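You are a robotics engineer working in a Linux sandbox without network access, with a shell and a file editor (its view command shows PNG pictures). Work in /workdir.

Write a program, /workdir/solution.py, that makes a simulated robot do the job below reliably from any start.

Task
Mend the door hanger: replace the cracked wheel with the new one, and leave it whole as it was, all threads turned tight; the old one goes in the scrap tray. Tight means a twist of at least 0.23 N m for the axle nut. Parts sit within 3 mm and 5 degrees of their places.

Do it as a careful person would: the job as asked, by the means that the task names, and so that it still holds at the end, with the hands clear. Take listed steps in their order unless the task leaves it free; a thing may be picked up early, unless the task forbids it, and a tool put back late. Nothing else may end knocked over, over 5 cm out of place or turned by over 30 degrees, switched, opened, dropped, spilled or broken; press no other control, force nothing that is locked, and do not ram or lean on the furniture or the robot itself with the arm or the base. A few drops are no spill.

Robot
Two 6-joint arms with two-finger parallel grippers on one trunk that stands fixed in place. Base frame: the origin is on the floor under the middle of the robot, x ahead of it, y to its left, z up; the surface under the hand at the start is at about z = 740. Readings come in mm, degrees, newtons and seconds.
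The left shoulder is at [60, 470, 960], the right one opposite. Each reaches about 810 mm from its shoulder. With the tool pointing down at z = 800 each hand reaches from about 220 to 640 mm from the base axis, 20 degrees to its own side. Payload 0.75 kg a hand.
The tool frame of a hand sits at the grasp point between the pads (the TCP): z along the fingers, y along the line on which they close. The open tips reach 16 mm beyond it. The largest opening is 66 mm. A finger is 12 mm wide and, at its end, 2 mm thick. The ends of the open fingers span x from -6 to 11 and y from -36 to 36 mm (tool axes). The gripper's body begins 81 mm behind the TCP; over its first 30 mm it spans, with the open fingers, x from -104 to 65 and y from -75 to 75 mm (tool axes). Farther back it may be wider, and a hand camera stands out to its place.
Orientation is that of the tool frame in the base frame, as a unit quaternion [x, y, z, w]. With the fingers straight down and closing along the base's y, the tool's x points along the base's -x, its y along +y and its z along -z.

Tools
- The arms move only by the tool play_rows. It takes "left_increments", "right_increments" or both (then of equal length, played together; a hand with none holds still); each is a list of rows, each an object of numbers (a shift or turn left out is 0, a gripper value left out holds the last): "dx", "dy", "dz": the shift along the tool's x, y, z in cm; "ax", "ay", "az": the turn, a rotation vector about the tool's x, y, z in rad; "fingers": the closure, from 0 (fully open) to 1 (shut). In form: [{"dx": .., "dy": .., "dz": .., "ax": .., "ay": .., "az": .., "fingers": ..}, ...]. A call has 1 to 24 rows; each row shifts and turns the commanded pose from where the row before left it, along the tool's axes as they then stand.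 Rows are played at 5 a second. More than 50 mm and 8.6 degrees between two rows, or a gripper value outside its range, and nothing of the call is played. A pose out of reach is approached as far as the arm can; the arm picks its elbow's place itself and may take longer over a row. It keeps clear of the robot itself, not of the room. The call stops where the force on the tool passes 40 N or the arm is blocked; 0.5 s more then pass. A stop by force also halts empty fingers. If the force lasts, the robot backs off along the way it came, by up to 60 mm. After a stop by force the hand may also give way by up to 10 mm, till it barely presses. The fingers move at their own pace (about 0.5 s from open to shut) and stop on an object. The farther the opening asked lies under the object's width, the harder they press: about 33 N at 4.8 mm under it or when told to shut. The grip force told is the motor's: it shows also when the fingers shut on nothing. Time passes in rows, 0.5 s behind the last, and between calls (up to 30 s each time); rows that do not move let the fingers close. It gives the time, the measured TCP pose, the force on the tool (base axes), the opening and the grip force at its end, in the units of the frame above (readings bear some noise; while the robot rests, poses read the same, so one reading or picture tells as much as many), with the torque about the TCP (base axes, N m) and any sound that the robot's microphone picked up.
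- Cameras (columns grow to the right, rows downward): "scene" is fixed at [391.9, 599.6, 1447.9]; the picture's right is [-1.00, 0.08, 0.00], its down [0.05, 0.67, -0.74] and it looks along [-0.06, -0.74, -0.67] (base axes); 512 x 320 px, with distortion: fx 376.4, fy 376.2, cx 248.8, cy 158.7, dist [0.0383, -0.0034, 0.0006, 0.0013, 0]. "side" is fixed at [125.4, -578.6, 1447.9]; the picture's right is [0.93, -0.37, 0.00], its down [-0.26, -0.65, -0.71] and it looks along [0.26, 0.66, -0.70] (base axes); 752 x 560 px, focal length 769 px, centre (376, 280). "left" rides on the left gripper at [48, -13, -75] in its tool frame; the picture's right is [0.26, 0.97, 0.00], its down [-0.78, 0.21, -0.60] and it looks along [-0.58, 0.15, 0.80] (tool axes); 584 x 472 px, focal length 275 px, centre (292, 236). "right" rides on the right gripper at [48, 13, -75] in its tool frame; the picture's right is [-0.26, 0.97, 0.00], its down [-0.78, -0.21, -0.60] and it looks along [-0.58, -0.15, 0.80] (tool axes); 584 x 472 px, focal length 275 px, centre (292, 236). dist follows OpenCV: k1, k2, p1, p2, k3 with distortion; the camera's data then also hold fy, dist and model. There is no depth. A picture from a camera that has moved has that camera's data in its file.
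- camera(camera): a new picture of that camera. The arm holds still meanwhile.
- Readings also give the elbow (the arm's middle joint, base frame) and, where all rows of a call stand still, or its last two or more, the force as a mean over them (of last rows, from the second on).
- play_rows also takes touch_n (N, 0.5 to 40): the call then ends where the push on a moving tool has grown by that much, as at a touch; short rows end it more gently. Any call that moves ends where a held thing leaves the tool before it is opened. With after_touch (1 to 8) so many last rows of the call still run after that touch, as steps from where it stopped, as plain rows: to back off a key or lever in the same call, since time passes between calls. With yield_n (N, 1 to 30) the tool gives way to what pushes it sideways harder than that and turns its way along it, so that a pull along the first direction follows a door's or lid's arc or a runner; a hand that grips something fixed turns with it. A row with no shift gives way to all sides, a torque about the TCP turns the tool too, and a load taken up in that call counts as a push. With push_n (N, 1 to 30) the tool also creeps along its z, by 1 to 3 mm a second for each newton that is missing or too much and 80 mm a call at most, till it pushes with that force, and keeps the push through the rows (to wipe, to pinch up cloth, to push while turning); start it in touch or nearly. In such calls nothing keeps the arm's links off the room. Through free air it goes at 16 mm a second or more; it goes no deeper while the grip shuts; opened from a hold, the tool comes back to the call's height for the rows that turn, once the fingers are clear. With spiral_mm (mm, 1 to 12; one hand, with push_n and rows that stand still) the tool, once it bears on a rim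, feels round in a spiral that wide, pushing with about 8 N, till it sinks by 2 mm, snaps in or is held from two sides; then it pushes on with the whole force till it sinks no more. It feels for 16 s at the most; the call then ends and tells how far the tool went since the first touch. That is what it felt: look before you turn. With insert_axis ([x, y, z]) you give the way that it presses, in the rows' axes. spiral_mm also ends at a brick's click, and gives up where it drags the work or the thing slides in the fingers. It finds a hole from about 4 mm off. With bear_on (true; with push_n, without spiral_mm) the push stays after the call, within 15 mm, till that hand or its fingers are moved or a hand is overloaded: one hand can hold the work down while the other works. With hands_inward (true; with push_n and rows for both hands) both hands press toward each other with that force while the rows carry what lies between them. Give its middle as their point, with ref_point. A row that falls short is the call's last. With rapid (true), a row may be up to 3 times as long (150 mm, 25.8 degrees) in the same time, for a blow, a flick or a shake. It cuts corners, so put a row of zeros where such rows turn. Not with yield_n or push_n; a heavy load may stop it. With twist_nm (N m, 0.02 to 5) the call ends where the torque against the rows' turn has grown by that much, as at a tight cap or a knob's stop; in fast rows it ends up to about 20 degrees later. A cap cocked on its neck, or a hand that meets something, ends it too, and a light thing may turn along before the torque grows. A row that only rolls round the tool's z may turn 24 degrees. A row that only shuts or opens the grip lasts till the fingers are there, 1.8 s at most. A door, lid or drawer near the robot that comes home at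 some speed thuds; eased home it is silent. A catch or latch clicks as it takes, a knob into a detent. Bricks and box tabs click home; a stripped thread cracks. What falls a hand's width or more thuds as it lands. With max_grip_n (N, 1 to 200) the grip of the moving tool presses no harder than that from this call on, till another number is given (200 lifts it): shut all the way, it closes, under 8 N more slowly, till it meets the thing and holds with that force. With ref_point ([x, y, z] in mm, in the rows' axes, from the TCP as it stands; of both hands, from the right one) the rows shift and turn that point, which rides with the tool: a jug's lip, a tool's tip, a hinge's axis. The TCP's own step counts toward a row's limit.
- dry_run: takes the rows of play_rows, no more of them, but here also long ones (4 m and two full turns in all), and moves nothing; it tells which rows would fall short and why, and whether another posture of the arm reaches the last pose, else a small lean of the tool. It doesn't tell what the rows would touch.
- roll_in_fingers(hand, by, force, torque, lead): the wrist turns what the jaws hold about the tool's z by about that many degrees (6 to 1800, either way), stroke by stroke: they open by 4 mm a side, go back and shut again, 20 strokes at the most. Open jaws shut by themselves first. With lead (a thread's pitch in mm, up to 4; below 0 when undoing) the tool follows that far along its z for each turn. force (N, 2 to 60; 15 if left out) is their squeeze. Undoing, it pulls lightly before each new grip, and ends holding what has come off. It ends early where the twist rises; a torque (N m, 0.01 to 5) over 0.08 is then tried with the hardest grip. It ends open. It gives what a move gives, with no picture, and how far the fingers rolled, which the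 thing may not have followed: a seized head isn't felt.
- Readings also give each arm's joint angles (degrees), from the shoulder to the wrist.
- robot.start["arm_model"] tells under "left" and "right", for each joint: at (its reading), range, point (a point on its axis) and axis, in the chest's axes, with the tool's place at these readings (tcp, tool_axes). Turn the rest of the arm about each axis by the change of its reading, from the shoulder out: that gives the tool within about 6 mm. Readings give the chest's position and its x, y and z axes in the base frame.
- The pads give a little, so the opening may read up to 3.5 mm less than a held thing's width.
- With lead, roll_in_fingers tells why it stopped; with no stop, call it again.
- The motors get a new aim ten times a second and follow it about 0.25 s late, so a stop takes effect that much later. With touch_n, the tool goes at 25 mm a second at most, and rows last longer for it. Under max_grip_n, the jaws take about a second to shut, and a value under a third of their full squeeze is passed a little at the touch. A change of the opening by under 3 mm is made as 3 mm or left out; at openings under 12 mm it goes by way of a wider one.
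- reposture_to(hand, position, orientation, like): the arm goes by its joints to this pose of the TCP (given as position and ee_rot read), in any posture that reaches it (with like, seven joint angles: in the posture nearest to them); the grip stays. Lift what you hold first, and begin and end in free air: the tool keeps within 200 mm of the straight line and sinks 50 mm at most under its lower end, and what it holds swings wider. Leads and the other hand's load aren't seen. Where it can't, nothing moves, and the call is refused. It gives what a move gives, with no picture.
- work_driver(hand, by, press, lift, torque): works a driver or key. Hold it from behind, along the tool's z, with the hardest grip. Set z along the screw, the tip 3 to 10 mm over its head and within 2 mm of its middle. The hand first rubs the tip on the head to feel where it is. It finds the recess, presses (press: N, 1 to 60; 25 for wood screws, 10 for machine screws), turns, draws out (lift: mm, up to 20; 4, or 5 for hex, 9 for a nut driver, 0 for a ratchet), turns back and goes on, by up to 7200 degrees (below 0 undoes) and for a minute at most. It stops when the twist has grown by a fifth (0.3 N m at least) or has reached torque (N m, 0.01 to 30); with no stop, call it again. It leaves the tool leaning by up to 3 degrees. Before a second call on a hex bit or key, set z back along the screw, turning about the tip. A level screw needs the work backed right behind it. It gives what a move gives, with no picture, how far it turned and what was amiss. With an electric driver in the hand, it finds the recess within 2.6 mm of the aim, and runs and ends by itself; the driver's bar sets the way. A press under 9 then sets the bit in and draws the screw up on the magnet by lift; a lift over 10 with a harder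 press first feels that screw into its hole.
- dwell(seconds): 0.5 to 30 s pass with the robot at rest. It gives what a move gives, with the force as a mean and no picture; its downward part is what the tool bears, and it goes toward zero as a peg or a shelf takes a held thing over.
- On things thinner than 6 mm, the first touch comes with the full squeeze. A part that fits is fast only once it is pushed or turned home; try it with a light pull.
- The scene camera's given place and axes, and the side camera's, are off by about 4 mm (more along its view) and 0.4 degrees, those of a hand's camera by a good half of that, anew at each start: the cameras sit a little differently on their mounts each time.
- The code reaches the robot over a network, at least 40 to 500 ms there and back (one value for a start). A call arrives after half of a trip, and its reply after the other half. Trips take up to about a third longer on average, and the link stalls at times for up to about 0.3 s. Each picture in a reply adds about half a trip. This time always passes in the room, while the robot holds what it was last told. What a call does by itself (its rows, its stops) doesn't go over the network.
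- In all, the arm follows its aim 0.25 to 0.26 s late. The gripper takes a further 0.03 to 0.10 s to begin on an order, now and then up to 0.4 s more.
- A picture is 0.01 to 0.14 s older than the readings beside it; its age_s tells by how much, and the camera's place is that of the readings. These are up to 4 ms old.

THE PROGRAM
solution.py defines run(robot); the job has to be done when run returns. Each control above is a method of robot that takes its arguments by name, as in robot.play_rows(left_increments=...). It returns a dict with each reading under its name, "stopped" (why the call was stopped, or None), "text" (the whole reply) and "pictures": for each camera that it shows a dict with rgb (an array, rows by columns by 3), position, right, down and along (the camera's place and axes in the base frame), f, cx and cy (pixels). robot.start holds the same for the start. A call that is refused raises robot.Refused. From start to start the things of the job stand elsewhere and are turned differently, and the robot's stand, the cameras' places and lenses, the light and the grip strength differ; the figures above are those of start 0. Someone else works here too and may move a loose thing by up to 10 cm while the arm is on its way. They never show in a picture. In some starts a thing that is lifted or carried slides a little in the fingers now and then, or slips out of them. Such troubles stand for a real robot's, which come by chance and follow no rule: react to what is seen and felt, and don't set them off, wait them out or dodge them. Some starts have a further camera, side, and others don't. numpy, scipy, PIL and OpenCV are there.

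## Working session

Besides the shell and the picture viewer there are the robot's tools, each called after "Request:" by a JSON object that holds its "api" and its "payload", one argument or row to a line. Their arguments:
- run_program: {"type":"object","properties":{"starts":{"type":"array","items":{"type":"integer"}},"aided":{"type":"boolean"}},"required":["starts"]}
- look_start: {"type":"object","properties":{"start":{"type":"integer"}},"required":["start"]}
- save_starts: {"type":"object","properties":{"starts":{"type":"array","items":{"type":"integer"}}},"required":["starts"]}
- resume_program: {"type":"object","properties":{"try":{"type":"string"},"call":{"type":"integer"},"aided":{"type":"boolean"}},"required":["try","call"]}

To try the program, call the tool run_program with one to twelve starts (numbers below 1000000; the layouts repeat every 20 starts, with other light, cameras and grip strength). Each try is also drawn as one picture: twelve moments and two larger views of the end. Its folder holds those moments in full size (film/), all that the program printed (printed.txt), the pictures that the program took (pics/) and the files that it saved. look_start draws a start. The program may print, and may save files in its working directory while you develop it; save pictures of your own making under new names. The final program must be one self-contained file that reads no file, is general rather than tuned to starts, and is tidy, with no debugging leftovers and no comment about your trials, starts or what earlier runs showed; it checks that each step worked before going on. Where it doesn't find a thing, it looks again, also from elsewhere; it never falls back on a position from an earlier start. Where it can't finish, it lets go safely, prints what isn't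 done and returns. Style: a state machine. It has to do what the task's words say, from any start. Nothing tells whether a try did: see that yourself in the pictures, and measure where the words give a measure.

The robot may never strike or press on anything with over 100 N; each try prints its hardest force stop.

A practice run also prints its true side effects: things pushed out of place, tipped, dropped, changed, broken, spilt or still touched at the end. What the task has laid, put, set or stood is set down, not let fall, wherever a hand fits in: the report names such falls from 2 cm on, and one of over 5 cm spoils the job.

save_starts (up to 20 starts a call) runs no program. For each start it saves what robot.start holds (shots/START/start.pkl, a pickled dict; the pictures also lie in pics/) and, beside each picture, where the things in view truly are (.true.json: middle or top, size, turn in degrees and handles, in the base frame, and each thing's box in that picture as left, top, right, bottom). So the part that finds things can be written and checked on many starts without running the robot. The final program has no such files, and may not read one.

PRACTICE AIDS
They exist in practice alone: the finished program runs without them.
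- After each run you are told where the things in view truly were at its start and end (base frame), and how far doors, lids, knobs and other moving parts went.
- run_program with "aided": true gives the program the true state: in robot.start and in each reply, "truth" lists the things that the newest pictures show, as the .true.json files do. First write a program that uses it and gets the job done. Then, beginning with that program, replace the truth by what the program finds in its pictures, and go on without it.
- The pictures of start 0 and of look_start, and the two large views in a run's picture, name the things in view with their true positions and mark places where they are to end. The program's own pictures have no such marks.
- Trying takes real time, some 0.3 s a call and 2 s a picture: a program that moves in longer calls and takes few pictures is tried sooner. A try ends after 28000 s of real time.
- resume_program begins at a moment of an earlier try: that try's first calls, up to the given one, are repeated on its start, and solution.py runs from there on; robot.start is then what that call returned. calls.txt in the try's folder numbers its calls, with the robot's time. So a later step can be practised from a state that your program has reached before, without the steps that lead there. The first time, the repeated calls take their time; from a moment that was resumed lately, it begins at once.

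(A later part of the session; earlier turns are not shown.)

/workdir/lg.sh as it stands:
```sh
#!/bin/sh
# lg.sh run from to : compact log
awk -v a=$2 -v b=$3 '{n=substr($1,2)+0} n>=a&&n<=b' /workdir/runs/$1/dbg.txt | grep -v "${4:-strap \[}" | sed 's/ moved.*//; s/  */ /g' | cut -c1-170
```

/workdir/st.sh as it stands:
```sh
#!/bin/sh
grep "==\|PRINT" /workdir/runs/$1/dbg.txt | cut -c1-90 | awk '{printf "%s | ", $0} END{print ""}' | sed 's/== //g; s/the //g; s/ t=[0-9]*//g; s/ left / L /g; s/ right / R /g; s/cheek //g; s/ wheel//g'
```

Request:
{"api": "run_program", "payload": {
  "starts": [139,144,147,150,152,154,155,156],
  "aided": true
}}

```text
start 139: the program ran to its end; ended at 1394 s after 596 calls; force stops 0; side effects: none; picture: runs/035_start139/film.png
truly, at the start (base frame, mm): new wheel middle [417.0, -257.0, 751.0], turned -170.0 degrees; cheek plate middle [470.0, -77.0, 818.0], turned -90.0 degrees; axle nut middle [470.0, -45.0, 826.0], turned -90.0 degrees; axle nut middle [470.0, -109.0, 826.0], turned -90.0 degrees; cracked wheel middle [470.0, -45.0, 794.0], turned -90.0 degrees; scrap top [325.0, 168.0, 744.0], turned -89.0 degrees; scrap tray middle [325.0, 168.0, 754.0], turned -89.0 degrees; combination spanner middle [337.0, -20.0, 757.0], turned -121.0 degrees; spanner rest middle [337.0, -20.0, 747.0], turned -121.0 degrees; hanger strap middle [470.0, 7.0, 801.0], turned -90.0 degrees; star knob middle [340.0, 349.0, 754.0], turned 0.0 degrees; thumb nut middle [267.0, 342.0, 749.0], turned 0.0 degrees; brass liner middle [420.0, 359.0, 762.0], turned 0.0 degrees; leaflet middle [637.0, 13.0, 873.0], turned -95.0 degrees; thick washer middle [270.0, 405.0, 744.0], turned 0.0 degrees; star knob middle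 [340.0, 429.0, 754.0], turned 0.0 degrees
truly, at the end (base frame, mm): new wheel middle [471.0, -45.0, 794.0], turned 102.0 degrees; cheek plate middle [471.0, -76.0, 818.0], turned -90.0 degrees; axle nut middle [471.0, -45.0, 826.0], turned -119.0 degrees; axle nut middle [472.0, -109.0, 826.0], turned 137.0 degrees; cracked wheel middle [326.0, 166.0, 755.0], turned 180.0 degrees; scrap top [327.0, 166.0, 744.0], turned -89.0 degrees; star knob middle [340.0, 349.0, 754.0], turned 0.0 degrees; star knob middle [340.0, 429.0, 754.0], turned 0.0 degrees; thumb nut middle [267.0, 342.0, 749.0], turned 0.0 degrees; thick washer middle [270.0, 405.0, 744.0], turned 0.0 degrees; nylon liner middle [348.0, -370.0, 748.0], turned -115.0 degrees; brass liner middle [420.0, 359.0, 762.0], turned 0.0 degrees; rubber buffer middle [290.0, -470.0, 749.0], turned 0.0 degrees; brass liner middle [420.0, 421.0, 762.0], turned 0.0 degrees; nylon liner middle [360.0, -445.0, 748.0], turned -75.0 degrees; thick washer middle [270.0, 465.0, 744.0], turned 0.0 degrees
Setback in carry: TEST: let go of the cheek plate at [-83. -97.  66.]
Setback in carry: TEST: let go of the cheek plate at [-139. -184.   52.]
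Setback in carry: TEST: let go of the cheek plate at [ -96. -141.   60.]
Setback in carry: TEST: let go of the collar at [-82. -67.  56.]
The hanger is mended.
calls 597 pics 76 real 1712 wait 1569 undone 0

start 144: the program ran to its end; ended at 1511 s after 674 calls; force stops 1, the hardest at 42 N; side effects: none; picture: runs/035_start144/film.png
truly, at the start (base frame, mm): new wheel middle [575.0, 32.0, 751.0], turned 74.0 degrees; cheek plate middle [470.0, -77.0, 818.0], turned -90.0 degrees; axle nut middle [470.0, -45.0, 826.0], turned -90.0 degrees; axle nut middle [470.0, -109.0, 826.0], turned -90.0 degrees; cracked wheel middle [470.0, -45.0, 794.0], turned -90.0 degrees; scrap top [354.0, 218.0, 744.0], turned -66.0 degrees; combination spanner middle [341.0, -79.0, 757.0], turned -80.0 degrees; spanner rest middle [341.0, -79.0, 747.0], turned -80.0 degrees; scrap tray middle [354.0, 218.0, 754.0], turned -66.0 degrees; hanger strap middle [470.0, 7.0, 801.0], turned -90.0 degrees; star knob middle [340.0, 349.0, 754.0], turned 0.0 degrees; thumb nut middle [267.0, 342.0, 749.0], turned 0.0 degrees; brass liner middle [420.0, 359.0, 762.0], turned 0.0 degrees; drill bushing middle [480.0, 359.0, 763.0], turned 0.0 degrees; thick washer middle [270.0, 405.0, 744.0], turned 0.0 degrees; nylon liner middle [348.0, -370.0, 748.0], turned -115.0 degrees
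truly, at the end (base frame, mm): new wheel middle [469.0, -44.0, 794.0], turned 113.0 degrees; cheek plate middle [469.0, -77.0, 818.0], turned -91.0 degrees; axle nut middle [469.0, -45.0, 826.0], turned 13.0 degrees; axle nut middle [469.0, -108.0, 826.0], turned 16.0 degrees; cracked wheel middle [355.0, 217.0, 755.0], turned -166.0 degrees; scrap top [356.0, 218.0, 744.0], turned -66.0 degrees; star knob middle [340.0, 349.0, 754.0], turned 0.0 degrees; star knob middle [340.0, 429.0, 754.0], turned 0.0 degrees; thumb nut middle [267.0, 342.0, 749.0], turned 0.0 degrees; thick washer middle [270.0, 405.0, 744.0], turned 0.0 degrees; nylon liner middle [348.0, -370.0, 748.0], turned -115.0 degrees; brass liner middle [420.0, 359.0, 762.0], turned 0.0 degrees; brass liner middle [420.0, 421.0, 762.0], turned 0.0 degrees; rubber buffer middle [290.0, -470.0, 749.0], turned 0.0 degrees; thick washer middle [270.0, 465.0, 744.0], turned 0.0 degrees; nylon liner middle [360.0, -445.0, 748.0], turned -75.0 degrees
Setback in carry: TEST: let go of the new wheel at [65. 44. 96.]
Setback in pick: stopped in row 3 (right hand): the force on the tool passed its limit at 42 N (the readings are from after the stop); the commanded pose is now the measured one
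Setback in carry: TEST: let go of the new wheel at [49.  8. 87.]
Setback in pick: the fingers do not get down to the new wheel
Setback in carry: TEST: let go of the new wheel at [73. -5. 89.]
Setback in carry: TEST: let go of the cheek plate at [ -60. -167.   62.]
The hanger is mended.
calls 675 pics 83 real 1841 wait 1686 undone 0

start 147: the program ran to its end; ended at 1501 s after 574 calls; force stops 0; side effects: none; picture: runs/035_start147/film.png
truly, at the start (base frame, mm): new wheel middle [400.0, -324.0, 751.0], turned -95.0 degrees; cheek plate middle [470.0, -177.0, 818.0], turned -90.0 degrees; axle nut middle [470.0, -145.0, 826.0], turned -90.0 degrees; axle nut middle [470.0, -209.0, 826.0], turned -90.0 degrees; cracked wheel middle [470.0, -145.0, 794.0], turned -90.0 degrees; scrap top [338.0, 113.0, 744.0], turned -107.0 degrees; scrap tray middle [338.0, 113.0, 754.0], turned -107.0 degrees; combination spanner middle [360.0, -154.0, 757.0], turned -71.0 degrees; bolt guide middle [480.0, -460.0, 751.0], turned -84.0 degrees; hanger strap middle [470.0, -93.0, 801.0], turned -90.0 degrees; spanner rest middle [360.0, -154.0, 747.0], turned -71.0 degrees; nylon liner middle [348.0, -470.0, 748.0], turned -115.0 degrees; star knob middle [340.0, 249.0, 754.0], turned 0.0 degrees; bolt guide middle [490.0, -525.0, 751.0], turned -94.0 degrees; brass liner middle [420.0, 259.0, 762.0], turned 0.0 degrees; thumb nut middle [267.0, 242.0, 749.0], turned 0.0 degrees
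truly, at the end (base frame, mm): brass collar middle [470.0, -145.0, 779.0], turned -90.0 degrees; new wheel middle [462.0, -324.0, 751.0], turned -96.0 degrees; brass collar middle [382.0, -23.0, 744.0], turned -89.0 degrees; cheek plate middle [536.0, -216.0, 744.0], turned -92.0 degrees; axle nut middle [733.0, -247.0, 744.0], turned 180.0 degrees; axle nut middle [626.0, -347.0, 744.0], turned -61.0 degrees; cracked wheel middle [338.0, 115.0, 755.0], turned -150.0 degrees; scrap top [338.0, 113.0, 744.0], turned -107.0 degrees; hanger strap middle [470.0, -93.0, 801.0], turned -90.0 degrees; combination spanner middle [360.0, -154.0, 757.0], turned -70.0 degrees; spanner rest middle [360.0, -153.0, 747.0], turned -71.0 degrees; leaflet middle [656.0, 49.0, 873.0], turned -91.0 degrees; star knob middle [340.0, 329.0, 754.0], turned 0.0 degrees; keeper bar middle [305.0, 445.0, 751.0], turned -78.0 degrees; thick washer middle [270.0, 365.0, 744.0], turned 0.0 degrees; thick washer middle [270.0, 305.0, 744.0], turned 0.0 degrees
Setback in carry: TEST: let go of the axle nut at [ 11. -79. 128.]
Setback in carry: TEST: let go of the post's nut at [  5. -81. 128.]
Setback in carry: TEST: let go of the cheek plate at [ 24. -78. 131.]
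Setback in carry: TEST: let go of the new wheel at [ -20. -180.   90.]
Setback in pick: the fingers do not get down to the axle nut
^^^^
KeyboardInterrupt: calls

calls 575 pics 171 real 1763 wait 1410 undone 7

start 150: the program ran to its end; ended at 1141 s after 537 calls; force stops 0; side effects: none; picture: runs/035_start150/film.png
truly, at the start (base frame, mm): new wheel middle [290.0, -376.0, 751.0], turned 120.0 degrees; brass collar middle [470.0, -145.0, 809.0], turned -90.0 degrees; cheek plate middle [470.0, -177.0, 818.0], turned -90.0 degrees; axle nut middle [470.0, -145.0, 826.0], turned -90.0 degrees; axle nut middle [470.0, -209.0, 826.0], turned -90.0 degrees; cracked wheel middle [470.0, -145.0, 794.0], turned -90.0 degrees; scrap top [333.0, 82.0, 744.0], turned -81.0 degrees; scrap tray middle [333.0, 82.0, 754.0], turned -81.0 degrees; star knob middle [340.0, 249.0, 754.0], turned 0.0 degrees; brass liner middle [420.0, 259.0, 762.0], turned 0.0 degrees; thumb nut middle [267.0, 242.0, 749.0], turned 0.0 degrees; drill bushing middle [480.0, 259.0, 763.0], turned 0.0 degrees; brass liner middle [420.0, 321.0, 762.0], turned 0.0 degrees; star knob middle [340.0, 329.0, 754.0], turned 0.0 degrees; thick washer middle [270.0, 305.0, 744.0], turned 0.0 degrees; stop pin middle [540.0, 259.0, 772.0], turned 0.0 degrees
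truly, at the end (base frame, mm): new wheel middle [470.0, -145.0, 794.0], turned 135.0 degrees; brass collar middle [470.0, -145.0, 809.0], turned -99.0 degrees; cheek plate middle [470.0, -176.0, 818.0], turned -90.0 degrees; axle nut middle [470.0, -145.0, 826.0], turned 135.0 degrees; axle nut middle [469.0, -209.0, 826.0], turned 73.0 degrees; cracked wheel middle [334.0, 84.0, 755.0], turned -180.0 degrees; scrap top [333.0, 82.0, 744.0], turned -81.0 degrees; keeper bar middle [305.0, 445.0, 751.0], turned -78.0 degrees; nylon liner middle [348.0, -470.0, 748.0], turned -115.0 degrees; combination spanner middle [305.0, -188.0, 757.0], turned -103.0 degrees; drill bushing middle [480.0, 259.0, 763.0], turned 0.0 degrees; nylon liner middle [360.0, -545.0, 748.0], turned -75.0 degrees; bolt guide middle [480.0, -460.0, 751.0], turned -84.0 degrees; rubber buffer middle [290.0, -570.0, 749.0], turned 0.0 degrees; bushing holder middle [480.0, 290.0, 752.0], turned -90.0 degrees; spanner rest middle [305.0, -188.0, 747.0], turned -103.0 degrees
Setback in carry: TEST: let go of the collar at [-45. -23. 103.]
Setback in carry: TEST: let go of the collar at [-58. -12.  75.]
Setback in carry: TEST: let go of the collar at [-13.  -0. 127.]
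Setback in carry: TEST: let go of the cheek plate at [  -8. -111.  126.]
The hanger is mended.
calls 538 pics 66 real 1402 wait 1294 undone 0

start 152: the program ran to its end; ended at 1210 s after 592 calls; force stops 0; side effects: none; picture: runs/035_start152/film.png
truly, at the start (base frame, mm): new wheel middle [549.0, -229.0, 751.0], turned 125.0 degrees; brass collar middle [520.0, -95.0, 809.0], turned -90.0 degrees; cheek plate middle [520.0, -127.0, 818.0], turned -90.0 degrees; axle nut middle [520.0, -95.0, 826.0], turned -90.0 degrees; axle nut middle [520.0, -159.0, 826.0], turned -90.0 degrees; cracked wheel middle [520.0, -95.0, 794.0], turned -90.0 degrees; scrap top [381.0, 146.0, 744.0], turned -63.0 degrees; scrap tray middle [381.0, 146.0, 754.0], turned -63.0 degrees; combination spanner middle [410.0, -87.0, 757.0], turned -85.0 degrees; spanner rest middle [410.0, -88.0, 747.0], turned -85.0 degrees; thumb nut middle [317.0, 292.0, 749.0], turned 0.0 degrees; hanger strap middle [520.0, -43.0, 801.0], turned -90.0 degrees; star knob middle [390.0, 299.0, 754.0], turned 0.0 degrees; brass liner middle [470.0, 309.0, 762.0], turned 0.0 degrees; thick washer middle [320.0, 355.0, 744.0], turned 0.0 degrees; nylon liner middle [398.0, -420.0, 748.0], turned -115.0 degrees
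truly, at the end (base frame, mm): new wheel middle [519.0, -95.0, 794.0], turned 90.0 degrees; brass collar middle [519.0, -95.0, 809.0], turned -84.0 degrees; cheek plate middle [519.0, -126.0, 818.0], turned -92.0 degrees; axle nut middle [519.0, -95.0, 826.0], turned 134.0 degrees; axle nut middle [518.0, -159.0, 826.0], turned -106.0 degrees; cracked wheel middle [381.0, 145.0, 755.0], turned -28.0 degrees; scrap top [382.0, 145.0, 744.0], turned -63.0 degrees; thick washer middle [320.0, 355.0, 744.0], turned 0.0 degrees; thumb nut middle [317.0, 292.0, 749.0], turned 0.0 degrees; star knob middle [390.0, 299.0, 754.0], turned 0.0 degrees; nylon liner middle [398.0, -420.0, 748.0], turned -115.0 degrees; brass liner middle [470.0, 371.0, 762.0], turned 0.0 degrees; rubber buffer middle [340.0, -520.0, 749.0], turned 0.0 degrees; brass liner middle [470.0, 309.0, 762.0], turned 0.0 degrees; nylon liner middle [410.0, -495.0, 748.0], turned -75.0 degrees; drill bushing middle [530.0, 371.0, 763.0], turned 0.0 degrees
Setback in carry: TEST: let go of the post's nut at [  -1. -116.   86.]
Setback in carry: TEST: let go of the cracked wheel at [-93.  65.  89.]
Setback in carry: TEST: let go of the new wheel at [ 29. -88. 139.]
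Setback in carry: TEST: let go of the cheek plate at [ -33. -106.  131.]
The hanger is mended.
calls 593 pics 66 real 1505 wait 1387 undone 0

start 154: the program ran to its end; ended at 1345 s after 571 calls; force stops 0; side effects: none; picture: runs/035_start154/film.png
truly, at the start (base frame, mm): new wheel middle [473.0, -272.0, 751.0], turned -32.0 degrees; cheek plate middle [470.0, -77.0, 818.0], turned -90.0 degrees; axle nut middle [470.0, -45.0, 826.0], turned -90.0 degrees; axle nut middle [470.0, -109.0, 826.0], turned -90.0 degrees; cracked wheel middle [470.0, -45.0, 794.0], turned -90.0 degrees; scrap top [336.0, 215.0, 744.0], turned -58.0 degrees; scrap tray middle [336.0, 215.0, 754.0], turned -58.0 degrees; combination spanner middle [348.0, -12.0, 757.0], turned -101.0 degrees; spanner rest middle [348.0, -12.0, 747.0], turned -101.0 degrees; hanger strap middle [470.0, 7.0, 801.0], turned -90.0 degrees; star knob middle [340.0, 349.0, 754.0], turned 0.0 degrees; thumb nut middle [267.0, 342.0, 749.0], turned 0.0 degrees; brass liner middle [420.0, 359.0, 762.0], turned 0.0 degrees; drill bushing middle [480.0, 359.0, 763.0], turned 0.0 degrees; thick washer middle [270.0, 405.0, 744.0], turned 0.0 degrees; stop pin middle [540.0, 359.0, 772.0], turned 0.0 degrees
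truly, at the end (base frame, mm): new wheel middle [469.0, -45.0, 794.0], turned -149.0 degrees; cheek plate middle [468.0, -78.0, 818.0], turned -91.0 degrees; axle nut middle [469.0, -45.0, 826.0], turned -167.0 degrees; axle nut middle [468.0, -109.0, 826.0], turned 134.0 degrees; cracked wheel middle [340.0, 213.0, 755.0], turned -136.0 degrees; scrap top [340.0, 215.0, 744.0], turned -59.0 degrees; star knob middle [340.0, 349.0, 754.0], turned 0.0 degrees; star knob middle [340.0, 429.0, 754.0], turned 0.0 degrees; thumb nut middle [267.0, 342.0, 749.0], turned 0.0 degrees; thick washer middle [270.0, 405.0, 744.0], turned 0.0 degrees; nylon liner middle [348.0, -370.0, 748.0], turned -115.0 degrees; brass liner middle [420.0, 359.0, 762.0], turned 0.0 degrees; brass liner middle [420.0, 421.0, 762.0], turned 0.0 degrees; rubber buffer middle [290.0, -470.0, 749.0], turned 0.0 degrees; nylon liner middle [360.0, -445.0, 748.0], turned -75.0 degrees; thick washer middle [270.0, 465.0, 744.0], turned 0.0 degrees
Setback in carry: TEST: let go of the post's nut at [  2. -72. 126.]
Setback in carry: TEST: let go of the post's nut at [ -36. -122.   47.]
Setback in carry: TEST: let go of the collar at [  25. -102.   97.]
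Setback in carry: TEST: let go of the cheek plate at [ -80. -160.   51.]
The hanger is mended.
calls 572 pics 64 real 1612 wait 1496 undone 0

start 155: the program ran to its end; ended at 1579 s after 644 calls; force stops 0; side effects: none; picture: runs/035_start155/film.png
truly, at the start (base frame, mm): new wheel middle [472.0, -284.0, 751.0], turned 120.0 degrees; cheek plate middle [520.0, -127.0, 818.0], turned -90.0 degrees; axle nut middle [520.0, -95.0, 826.0], turned -90.0 degrees; axle nut middle [520.0, -159.0, 826.0], turned -90.0 degrees; cracked wheel middle [520.0, -95.0, 794.0], turned -90.0 degrees; scrap top [364.0, 123.0, 744.0], turned -115.0 degrees; scrap tray middle [364.0, 123.0, 754.0], turned -115.0 degrees; combination spanner middle [316.0, -76.0, 757.0], turned -82.0 degrees; spanner rest middle [316.0, -76.0, 747.0], turned -82.0 degrees; nylon liner middle [398.0, -420.0, 748.0], turned -115.0 degrees; hanger strap middle [520.0, -43.0, 801.0], turned -90.0 degrees; bolt guide middle [530.0, -410.0, 751.0], turned -84.0 degrees; thumb nut middle [317.0, 292.0, 749.0], turned 0.0 degrees; nylon liner middle [410.0, -495.0, 748.0], turned -75.0 degrees; star knob middle [390.0, 299.0, 754.0], turned 0.0 degrees; bolt guide middle [540.0, -475.0, 751.0], turned -94.0 degrees
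truly, at the end (base frame, mm): new wheel middle [519.0, -94.0, 794.0], turned -5.0 degrees; cheek plate middle [518.0, -127.0, 818.0], turned -91.0 degrees; axle nut middle [519.0, -94.0, 826.0], turned 135.0 degrees; axle nut middle [518.0, -158.0, 826.0], turned 15.0 degrees; cracked wheel middle [363.0, 124.0, 755.0], turned -90.0 degrees; scrap top [364.0, 123.0, 744.0], turned -115.0 degrees; star knob middle [390.0, 379.0, 754.0], turned 0.0 degrees; thick washer middle [320.0, 355.0, 744.0], turned 0.0 degrees; thick washer middle [320.0, 415.0, 744.0], turned 0.0 degrees; star knob middle [390.0, 299.0, 754.0], turned 0.0 degrees; keeper bar middle [355.0, 495.0, 751.0], turned -78.0 degrees; nylon liner middle [398.0, -420.0, 748.0], turned -115.0 degrees; brass liner middle [470.0, 371.0, 762.0], turned 0.0 degrees; rubber buffer middle [340.0, -520.0, 749.0], turned 0.0 degrees; brass liner middle [470.0, 309.0, 762.0], turned 0.0 degrees; nylon liner middle [410.0, -495.0, 748.0], turned -75.0 degrees
Setback in carry: TEST: let go of the post's nut at [   8. -117.   91.]
Setback in carry: TEST: let go of the cheek plate at [ -92. -122.   58.]
Setback in carry: TEST: let go of the collar at [-46.  30. 100.]
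Setback in pick: the collar does not stay where it is seen
Setback in carry: TEST: let go of the collar at [-49. -19. 103.]
The hanger is mended.
calls 645 pics 87 real 1842 wait 1661 undone 0

start 156: the program ran to its end; ended at 1353 s after 592 calls; force stops 1, the hardest at 40 N; side effects: none; picture: runs/035_start156/film.png
truly, at the start (base frame, mm): new wheel middle [382.0, -321.0, 751.0], turned 97.0 degrees; cheek plate middle [520.0, -127.0, 818.0], turned -90.0 degrees; axle nut middle [520.0, -95.0, 826.0], turned -90.0 degrees; axle nut middle [520.0, -159.0, 826.0], turned -90.0 degrees; cracked wheel middle [520.0, -95.0, 794.0], turned -90.0 degrees; scrap top [348.0, 114.0, 744.0], turned -87.0 degrees; scrap tray middle [348.0, 114.0, 754.0], turned -87.0 degrees; combination spanner middle [359.0, -90.0, 757.0], turned -86.0 degrees; spanner rest middle [358.0, -90.0, 747.0], turned -86.0 degrees; hanger strap middle [520.0, -43.0, 801.0], turned -90.0 degrees; thumb nut middle [317.0, 292.0, 749.0], turned 0.0 degrees; star knob middle [390.0, 299.0, 754.0], turned 0.0 degrees; brass liner middle [470.0, 309.0, 762.0], turned 0.0 degrees; drill bushing middle [530.0, 309.0, 763.0], turned 0.0 degrees; thick washer middle [320.0, 355.0, 744.0], turned 0.0 degrees; star knob middle [390.0, 379.0, 754.0], turned 0.0 degrees
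truly, at the end (base frame, mm): new wheel middle [521.0, -95.0, 794.0], turned -133.0 degrees; brass collar middle [521.0, -95.0, 809.0], turned 11.0 degrees; cheek plate middle [520.0, -127.0, 818.0], turned -90.0 degrees; axle nut middle [521.0, -95.0, 826.0], turned -45.0 degrees; axle nut middle [521.0, -159.0, 826.0], turned 135.0 degrees; cracked wheel middle [344.0, 114.0, 755.0], turned -62.0 degrees; scrap top [345.0, 114.0, 744.0], turned -87.0 degrees; star knob middle [390.0, 379.0, 754.0], turned 0.0 degrees; thick washer middle [320.0, 355.0, 744.0], turned 0.0 degrees; thick washer middle [320.0, 415.0, 744.0], turned 0.0 degrees; thumb nut middle [317.0, 292.0, 749.0], turned 0.0 degrees; star knob middle [390.0, 299.0, 754.0], turned 0.0 degrees; nylon liner middle [398.0, -420.0, 748.0], turned -115.0 degrees; keeper bar middle [355.0, 495.0, 751.0], turned -78.0 degrees; brass liner middle [470.0, 371.0, 762.0], turned 0.0 degrees; rubber buffer middle [340.0, -520.0, 749.0], turned 0.0 degrees
Setback in carry: TEST: let go of the collar at [ -1.  -0. 124.]
Setback in carry: TEST: let go of the cheek plate at [  5. -93. 125.]
Setback in carry: TEST: let go of the cheek plate at [ -13. -108.  104.]
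Setback in pick: stopped in row 3 (right hand): the force on the tool passed its limit at 40 N (the readings are from after the stop); the commanded pose is now the measured one
The hanger is mended.
calls 593 pics 77 real 1629 wait 1505 undone 0
```

```bash
cd /workdir; ./st.sh 035_start147 | cut -c1-2600; grep "spot\|track axle" runs/035_start147/dbg.txt | sed 's/  */ /g; s/ tilt.*ERR/ ERR/' | tail -14 | cut -c1-150
```

```text
[0] survey None None R | [27] search new None R | [29] search scrap tray None R | [31] unscrew axle nut bench R | [86] carry axle nut bench R | [89] PRINT Setback in carry: TEST: let go of axle nut at [ 11. -79. 128.] | [89] recover axle nut bench R | [89] search axle nut bench R | [100] unscrew post's nut bench R | [154] carry post's nut bench R | [157] PRINT Setback in carry: TEST: let go of post's nut at [  5. -81. 128.] | [157] recover post's nut bench R | [157] search post's nut bench R | [211] pick plate bench R | [221] carry plate bench R | [225] PRINT Setback in carry: TEST: let go of plate at [ 24. -78. 131.] | [225] recover plate bench R | [225] search plate bench R | [231] pick collar bench R | [240] carry collar bench R | [242] set_down collar bench R | [245] confirm collar bench R | [249] pick cracked tray R | [257] carry cracked tray R | [260] set_down cracked tray R | [263] confirm cracked tray R | [267] pick new bench R | [275] carry new bench R | [279] PRINT Setback in carry: TEST: let go of new at [ -20. -180.   90.] | [279] recover new bench R | [279] search new bench R | [285] pick axle nut bench R | [285] drag axle nut bench R | [287] search axle nut bench R | [363] pick axle nut bench R | [370] search axle nut bench R | [448] pick axle nut bench R | [451] search axle nut bench R | [531] pick axle nut bench R | [548] PRINT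 Setback in pick: fingers do not get down to axle nut | [548] recover axle nut bench R | [549] pick axle nut bench R | [553] search axle nut bench R | [574] PRINT ^^^^ | [574] PRINT calls 575 pics 171 real 1763 wait 1410 undone 7 | 
[526] track axle nut pic [158] share 0.61 merit 0.38 [-66.74 -85.03 12.23] ERR [-222.74 116.97 8.23] 180
[529] spot axle nut pic [157, 158, 159] share 0.57 merit 0.64 [-90.06 -84.34 16.9 ] ERR [-246.06 117.66 12.9 ] 180
[531] track axle nut pic [160] share 0.66 merit 0.45 [-91.51 -83.95 17.22] ERR [-247.51 118.05 13.22] 180
[533] track axle nut pic [161] share 0.81 merit 0.36 [-96.97 -27.54 8.44] ERR [-252.97 174.46 4.44] 180
[553] track axle nut pic [162] share 0.18 merit 0.04 [-97.73 -27.94 10.32] ERR [-253.73 174.06 6.32] 180
[553] track axle nut pic [162] share 0.23 merit 0.37 [-103.27 -33.71 14.9 ] ERR [-259.27 168.29 10.9 ] 180
[556] spot axle nut pic [162, 163] share 0.65 merit 0.48 [-107.65 -35.96 14.65] ERR [-263.65 166.04 10.65] 180
[558] track axle nut pic [164] share 0.56 merit 0.48 [-108.81 -39.07 15.77] ERR [-264.81 162.93 11.77] 180
[560] spot axle nut pic [163, 164, 165] share 0.61 merit 0.73 [-112.03 -13.17 25.57] ERR [-268.03 188.83 21.57] 180
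[562] track axle nut pic [166] share 0.58 merit 0.52 [-112.28 -13.95 25.42] ERR [-268.28 188.05 21.42] 180
[564] spot axle nut pic [165, 166, 167] share 0.67 merit 0.78 [-116.94 10.48 26.17] ERR [-272.94 212.48 22.17] 180
[566] track axle nut pic [168] share 0.56 merit 0.62 [-118.07 11.94 26.47] ERR [-274.07 213.94 22.47] 180
[569] spot axle nut pic [167, 168, 169] share 0.65 merit 0.68 [-127.75 36.4 25.59] ERR [-283.75 238.4 21.59] 180
[571] track axle nut pic [170] share 0.83 merit 0.39 [-124.96 37.94 24.87] ERR [-280.96 239.94 20.87] 180
```

```bash
cd /workdir && ./lg.sh 035_start147 88 100 'strap \[\|learn\| go ' | cut -c1-150;  ./lg.sh 035_start147 157 211 'strap \[\|learn\| go \| fly' | cut -c1-130; ./lg.sh 035_start147 285 296 'strap \[\|learn\| go ' | cut -c1-150
```

```text
[89] == recover the axle nut bench right t=279
[89] == search the axle nut bench right t=279
[90] fly right [ 10.09 -78.84 170. ] yaw 180.0 lean 0.0 slack 97.21 at [ 10.01 -79.01 169.32]
[93] fly right [ 10.09 -78.84 170. ] yaw -20.0 lean 0.0 slack 97.16 at [ 10.7 -79.44 172.76]
[94] spot axle nut pic [16, 17] share 0.67 merit 0.32 [-109.22 -27.37 8.68] tilt 48.34 yaw 161.54 ERR [-110.22 36.63 -77.32] 0
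[95] fly right [-109.22 -27.37 79.49] yaw -20.0 lean 0.0 slack 179.78 at [-108.14 -26.56 80.13]
[96] track axle nut pic [18] share 0.32 merit 0.4 [-104.21 -27.97 9.29] tilt 52.24 yaw -149.28 ERR [-105.21 36.03 -76.71] 0
[96] track axle nut pic [18] share 0.41 merit 0.48 [-103.38 -28.56 8.56] tilt 62.09 yaw -159.65 ERR [-104.38 35.44 -77.44] 0
[97] fly right [ 10.09 -78.84 170. ] yaw 100.0 lean 0.0 slack 97.94 at [ 9.47 -79.63 169.18]
[98] spot axle nut pic [17, 18, 19] share 0.86 merit 0.89 [ 88.6 -111.47 5.19] tilt 16.06 yaw -167.49 ERR [0.6 0.53 1.19] 180
[99] fly right [ 88.6 -111.47 76. ] yaw 100.0 lean 0.0 slack 63.14 at [ 86.66 -109.12 78.04]
[100] track axle nut pic [20] share 0.93 merit 1.04 [ 88.38 -110.8 3.35] tilt 11.7 yaw -168.61 ERR [ 0.38 1.2 -0.65] 180
[100] == unscrew the post's nut bench right t=307
[157] == recover the post's nut bench right t=455
[157] == search the post's nut bench right t=455
[162] spot axle nut pic [23, 24] share 0.51 merit 0.31 [ -20.37 -331.46 10.04] tilt 13.05 yaw 32.05 ERR [-176.37 -129.46 6.04] 180
[164] spot axle nut pic [23, 24, 25] share 0.7 merit 0.57 [-92.22 -83.03 13. ] tilt 75.39 yaw 88.94 ERR [-180.22 28.97 9. ] 180
[166] track axle nut pic [26] share 0.63 merit 0.41 [-92.84 -82.67 13.15] tilt 73.86 yaw 149.66 ERR [-180.84 29.33 9.15] 180
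[169] spot axle nut pic [25, 26, 27] share 0.49 merit 0.8 [-97.57 -65.94 14.41] tilt 80.16 yaw 43.25 ERR [-185.57 46.06 10.41] 180
[171] track axle nut pic [28] share 0.67 merit 0.37 [-98.94 -65.1 14.01] tilt 76.81 yaw -164.86 ERR [-186.94 46.9 10.01] 180
[174] spot axle nut pic [27, 28, 29] share 0.39 merit 0.65 [-125.59 27.63 12.33] tilt 40.03 yaw -32.91 ERR [-213.59 139.63 8.33] 1
[176] track axle nut pic [30] share 0.38 merit 0.22 [-121.63 26.89 14.04] tilt 38.9 yaw -159.63 ERR [-209.63 138.89 10.04] 180
[176] track axle nut pic [30] share 0.4 merit 0.24 [-121.73 26.94 14.38] tilt 37.12 yaw -159.3 ERR [-209.73 138.94 10.38] 180
[179] spot axle nut pic [29, 30, 31] share 0.52 merit 0.54 [-119.05 14.46 15.88] tilt 82.2 yaw 19.95 ERR [-207.05 126.46 11.88] 18
[181] track axle nut pic [32] share 0.89 merit 0.43 [-117.68 15.31 15.7 ] tilt 81.34 yaw -165.5 ERR [-205.68 127.31 11.7 ] 180
[184] spot axle nut pic [31, 32, 33] share 0.46 merit 0.88 [-129.03 42.53 18.51] tilt 55.73 yaw -155.04 ERR [-217.03 154.53 14.51]
[186] track axle nut pic [34] share 0.27 merit 0.4 [-128.58 46.15 18.6 ] tilt 51.75 yaw -157.38 ERR [-216.58 158.15 14.6 ] 180
[186] track axle nut pic [34] share 0.41 merit 0.45 [-130.86 50.26 17.51] tilt 49.39 yaw -150.99 ERR [-218.86 162.26 13.51] 180
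[189] spot axle nut pic [33, 34, 35] share 0.63 merit 0.75 [-108.66 -14.4 12.64] tilt 78.21 yaw -12.91 ERR [-196.66 97.6 8.64] 180
[191] track axle nut pic [36] share 0.4 merit 0.45 [-108.9 -15.6 12.32] tilt 79.04 yaw -164.93 ERR [-196.9 96.4 8.32] 180
[191] track axle nut pic [36] share 0.4 merit 0.47 [-109.41 -14.46 12.53] tilt 81.39 yaw -167.21 ERR [-197.41 97.54 8.53] 180
[194] spot axle nut pic [35, 36, 37] share 0.46 merit 0.69 [-110.62 -14.49 20.1 ] tilt 74.78 yaw 31.89 ERR [-198.62 97.51 16.1 ] 1
[196] track axle nut pic [38] share 0.58 merit 0.48 [-111.11 -14.58 20.73] tilt 77.49 yaw -149.16 ERR [-199.11 97.42 16.73] 180
[199] spot axle nut pic [37, 38, 39] share 0.52 merit 0.59 [-136.16 61.67 13.72] tilt 79.57 yaw -176.51 ERR [-224.16 173.67 9.72] 
[201] track axle nut pic [40] share 0.36 merit 0.23 [-134.65 60.34 15.05] tilt 83.66 yaw 168.77 ERR [-222.65 172.34 11.05] 180
[201] track axle nut pic [40] share 0.4 merit 0.41 [-133.56 56.72 19.74] tilt 85.54 yaw -176.4 ERR [-221.56 168.72 15.74] 180
[204] spot axle nut pic [39, 40, 41] share 0.41 merit 0.59 [-134.3 59.3 14.24] tilt 69.18 yaw 55.04 ERR [-222.3 171.3 10.24] 180
[206] track axle nut pic [42] share 0.36 merit 0.44 [-133.8 59.83 14.93] tilt 67.54 yaw -151.12 ERR [-221.8 171.83 10.93] 180
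[206] track axle nut pic [42] share 0.36 merit 0.43 [-133.89 59.07 16.16] tilt 66.34 yaw -148.76 ERR [-221.89 171.07 12.16] 180
[209] spot axle nut pic [41, 42, 43] share 0.94 merit 0.87 [ 155.62 -201.33 5.55] tilt 1.6 yaw 89.69 ERR [-0.38 0.67 1.55] 180
[211] track axle nut pic [44] share 1.0 merit 1.14 [ 155.78 -201.14 4.08] tilt 2.44 yaw -151.18 ERR [-0.22 0.86 0.08] 180
[211] == pick the cheek plate bench right t=616
[211] grasp bench 0.03 ('right', array([ 1.88, -35.73, 91.7 ]), -89, 0) 0.4s
[285] track new wheel pic [58] share 0.85 merit 0.82 [ -7.51 -179.48 10.97] tilt 0.87 yaw -18.75 ERR [ 0.52 -0.5 -0.03] 0
[285] == pick the axle nut bench right t=775
[285] grasp bench inf None 0.4s
[285] == drag the axle nut bench right t=775
[286] fly right [ 88.6 -114.78 68.27] yaw -80.0 lean 0.0 slack 65.59 at [ 88.91 -115.91 74.96]
[287] track axle nut pic [59] share 0.07 merit -0.54 [ 88.54 -110.92 3.39] tilt 11.4 yaw -168.61 ERR [-67.46 91.08 -0.61] 180
[287] track axle nut pic [59] share 0.29 merit -0.29 [ 75.83 -109.6 3.03] tilt 9.19 yaw -174.28 ERR [-80.17 92.4 -0.97] 180
[287] == search the axle nut bench right t=780
[287] spot axle nut pic [56, 57, 58, 59] share 0.39 merit 1.13 [ 37.03 -312.64 18.04] tilt 17.62 yaw -68.71 ERR [-118.97 -110.64 14.04] 180
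[288] fly right [ 37.03 -312.64 88.85] yaw -80.0 lean 0.0 slack 156.52 at [ 35.6 -309.66 88.87]
[289] track axle nut pic [60] share 0.2 merit 0.5 [ 36.62 -312.12 18.02] tilt 16.98 yaw 173.25 ERR [-119.38 -110.12 14.02] 180
[289] track axle nut pic [60] share 0.4 merit 0.5 [ 38.12 -310.66 22.9 ] tilt 14.47 yaw 173.15 ERR [-117.88 -108.66 18.9 ] 180
[290] fly right [ 88.38 -110.8 170. ] yaw -20.0 lean 0.0 slack 46.15 at [ 89.5 -113.61 168.05]
[291] spot axle nut pic [59, 60, 61] share 0.38 merit 1.06 [ 48.15 -383.87 16.96] tilt 15.84 yaw -12.86 ERR [-107.85 -181.87 12.96] 180
[292] fly right [ 48.15 -383.87 87.77] yaw -20.0 lean 0.0 slack 142.06 at [ 46.81 -380.97 88.76]
[293] track axle nut pic [62] share 0.18 merit 0.51 [ 48.01 -383.53 17.09] tilt 15.08 yaw 167.25 ERR [-107.99 -181.53 13.09] 180
[293] track axle nut pic [62] share 0.3 merit 0.49 [ 48.06 -382.4 19.45] tilt 22.49 yaw 166.49 ERR [-107.94 -180.4 15.45] 180
[295] fly right [ 88.38 -110.8 170. ] yaw 100.0 lean 0.0 slack 46.15 at [ 90.2 -111.92 167.17]
[296] spot axle nut pic [61, 62, 63] share 0.2 merit 0.65 [ 48.03 -381.63 18.09] tilt 3.24 yaw 116.05 ERR [-107.97 -179.63 14.09] 180
```

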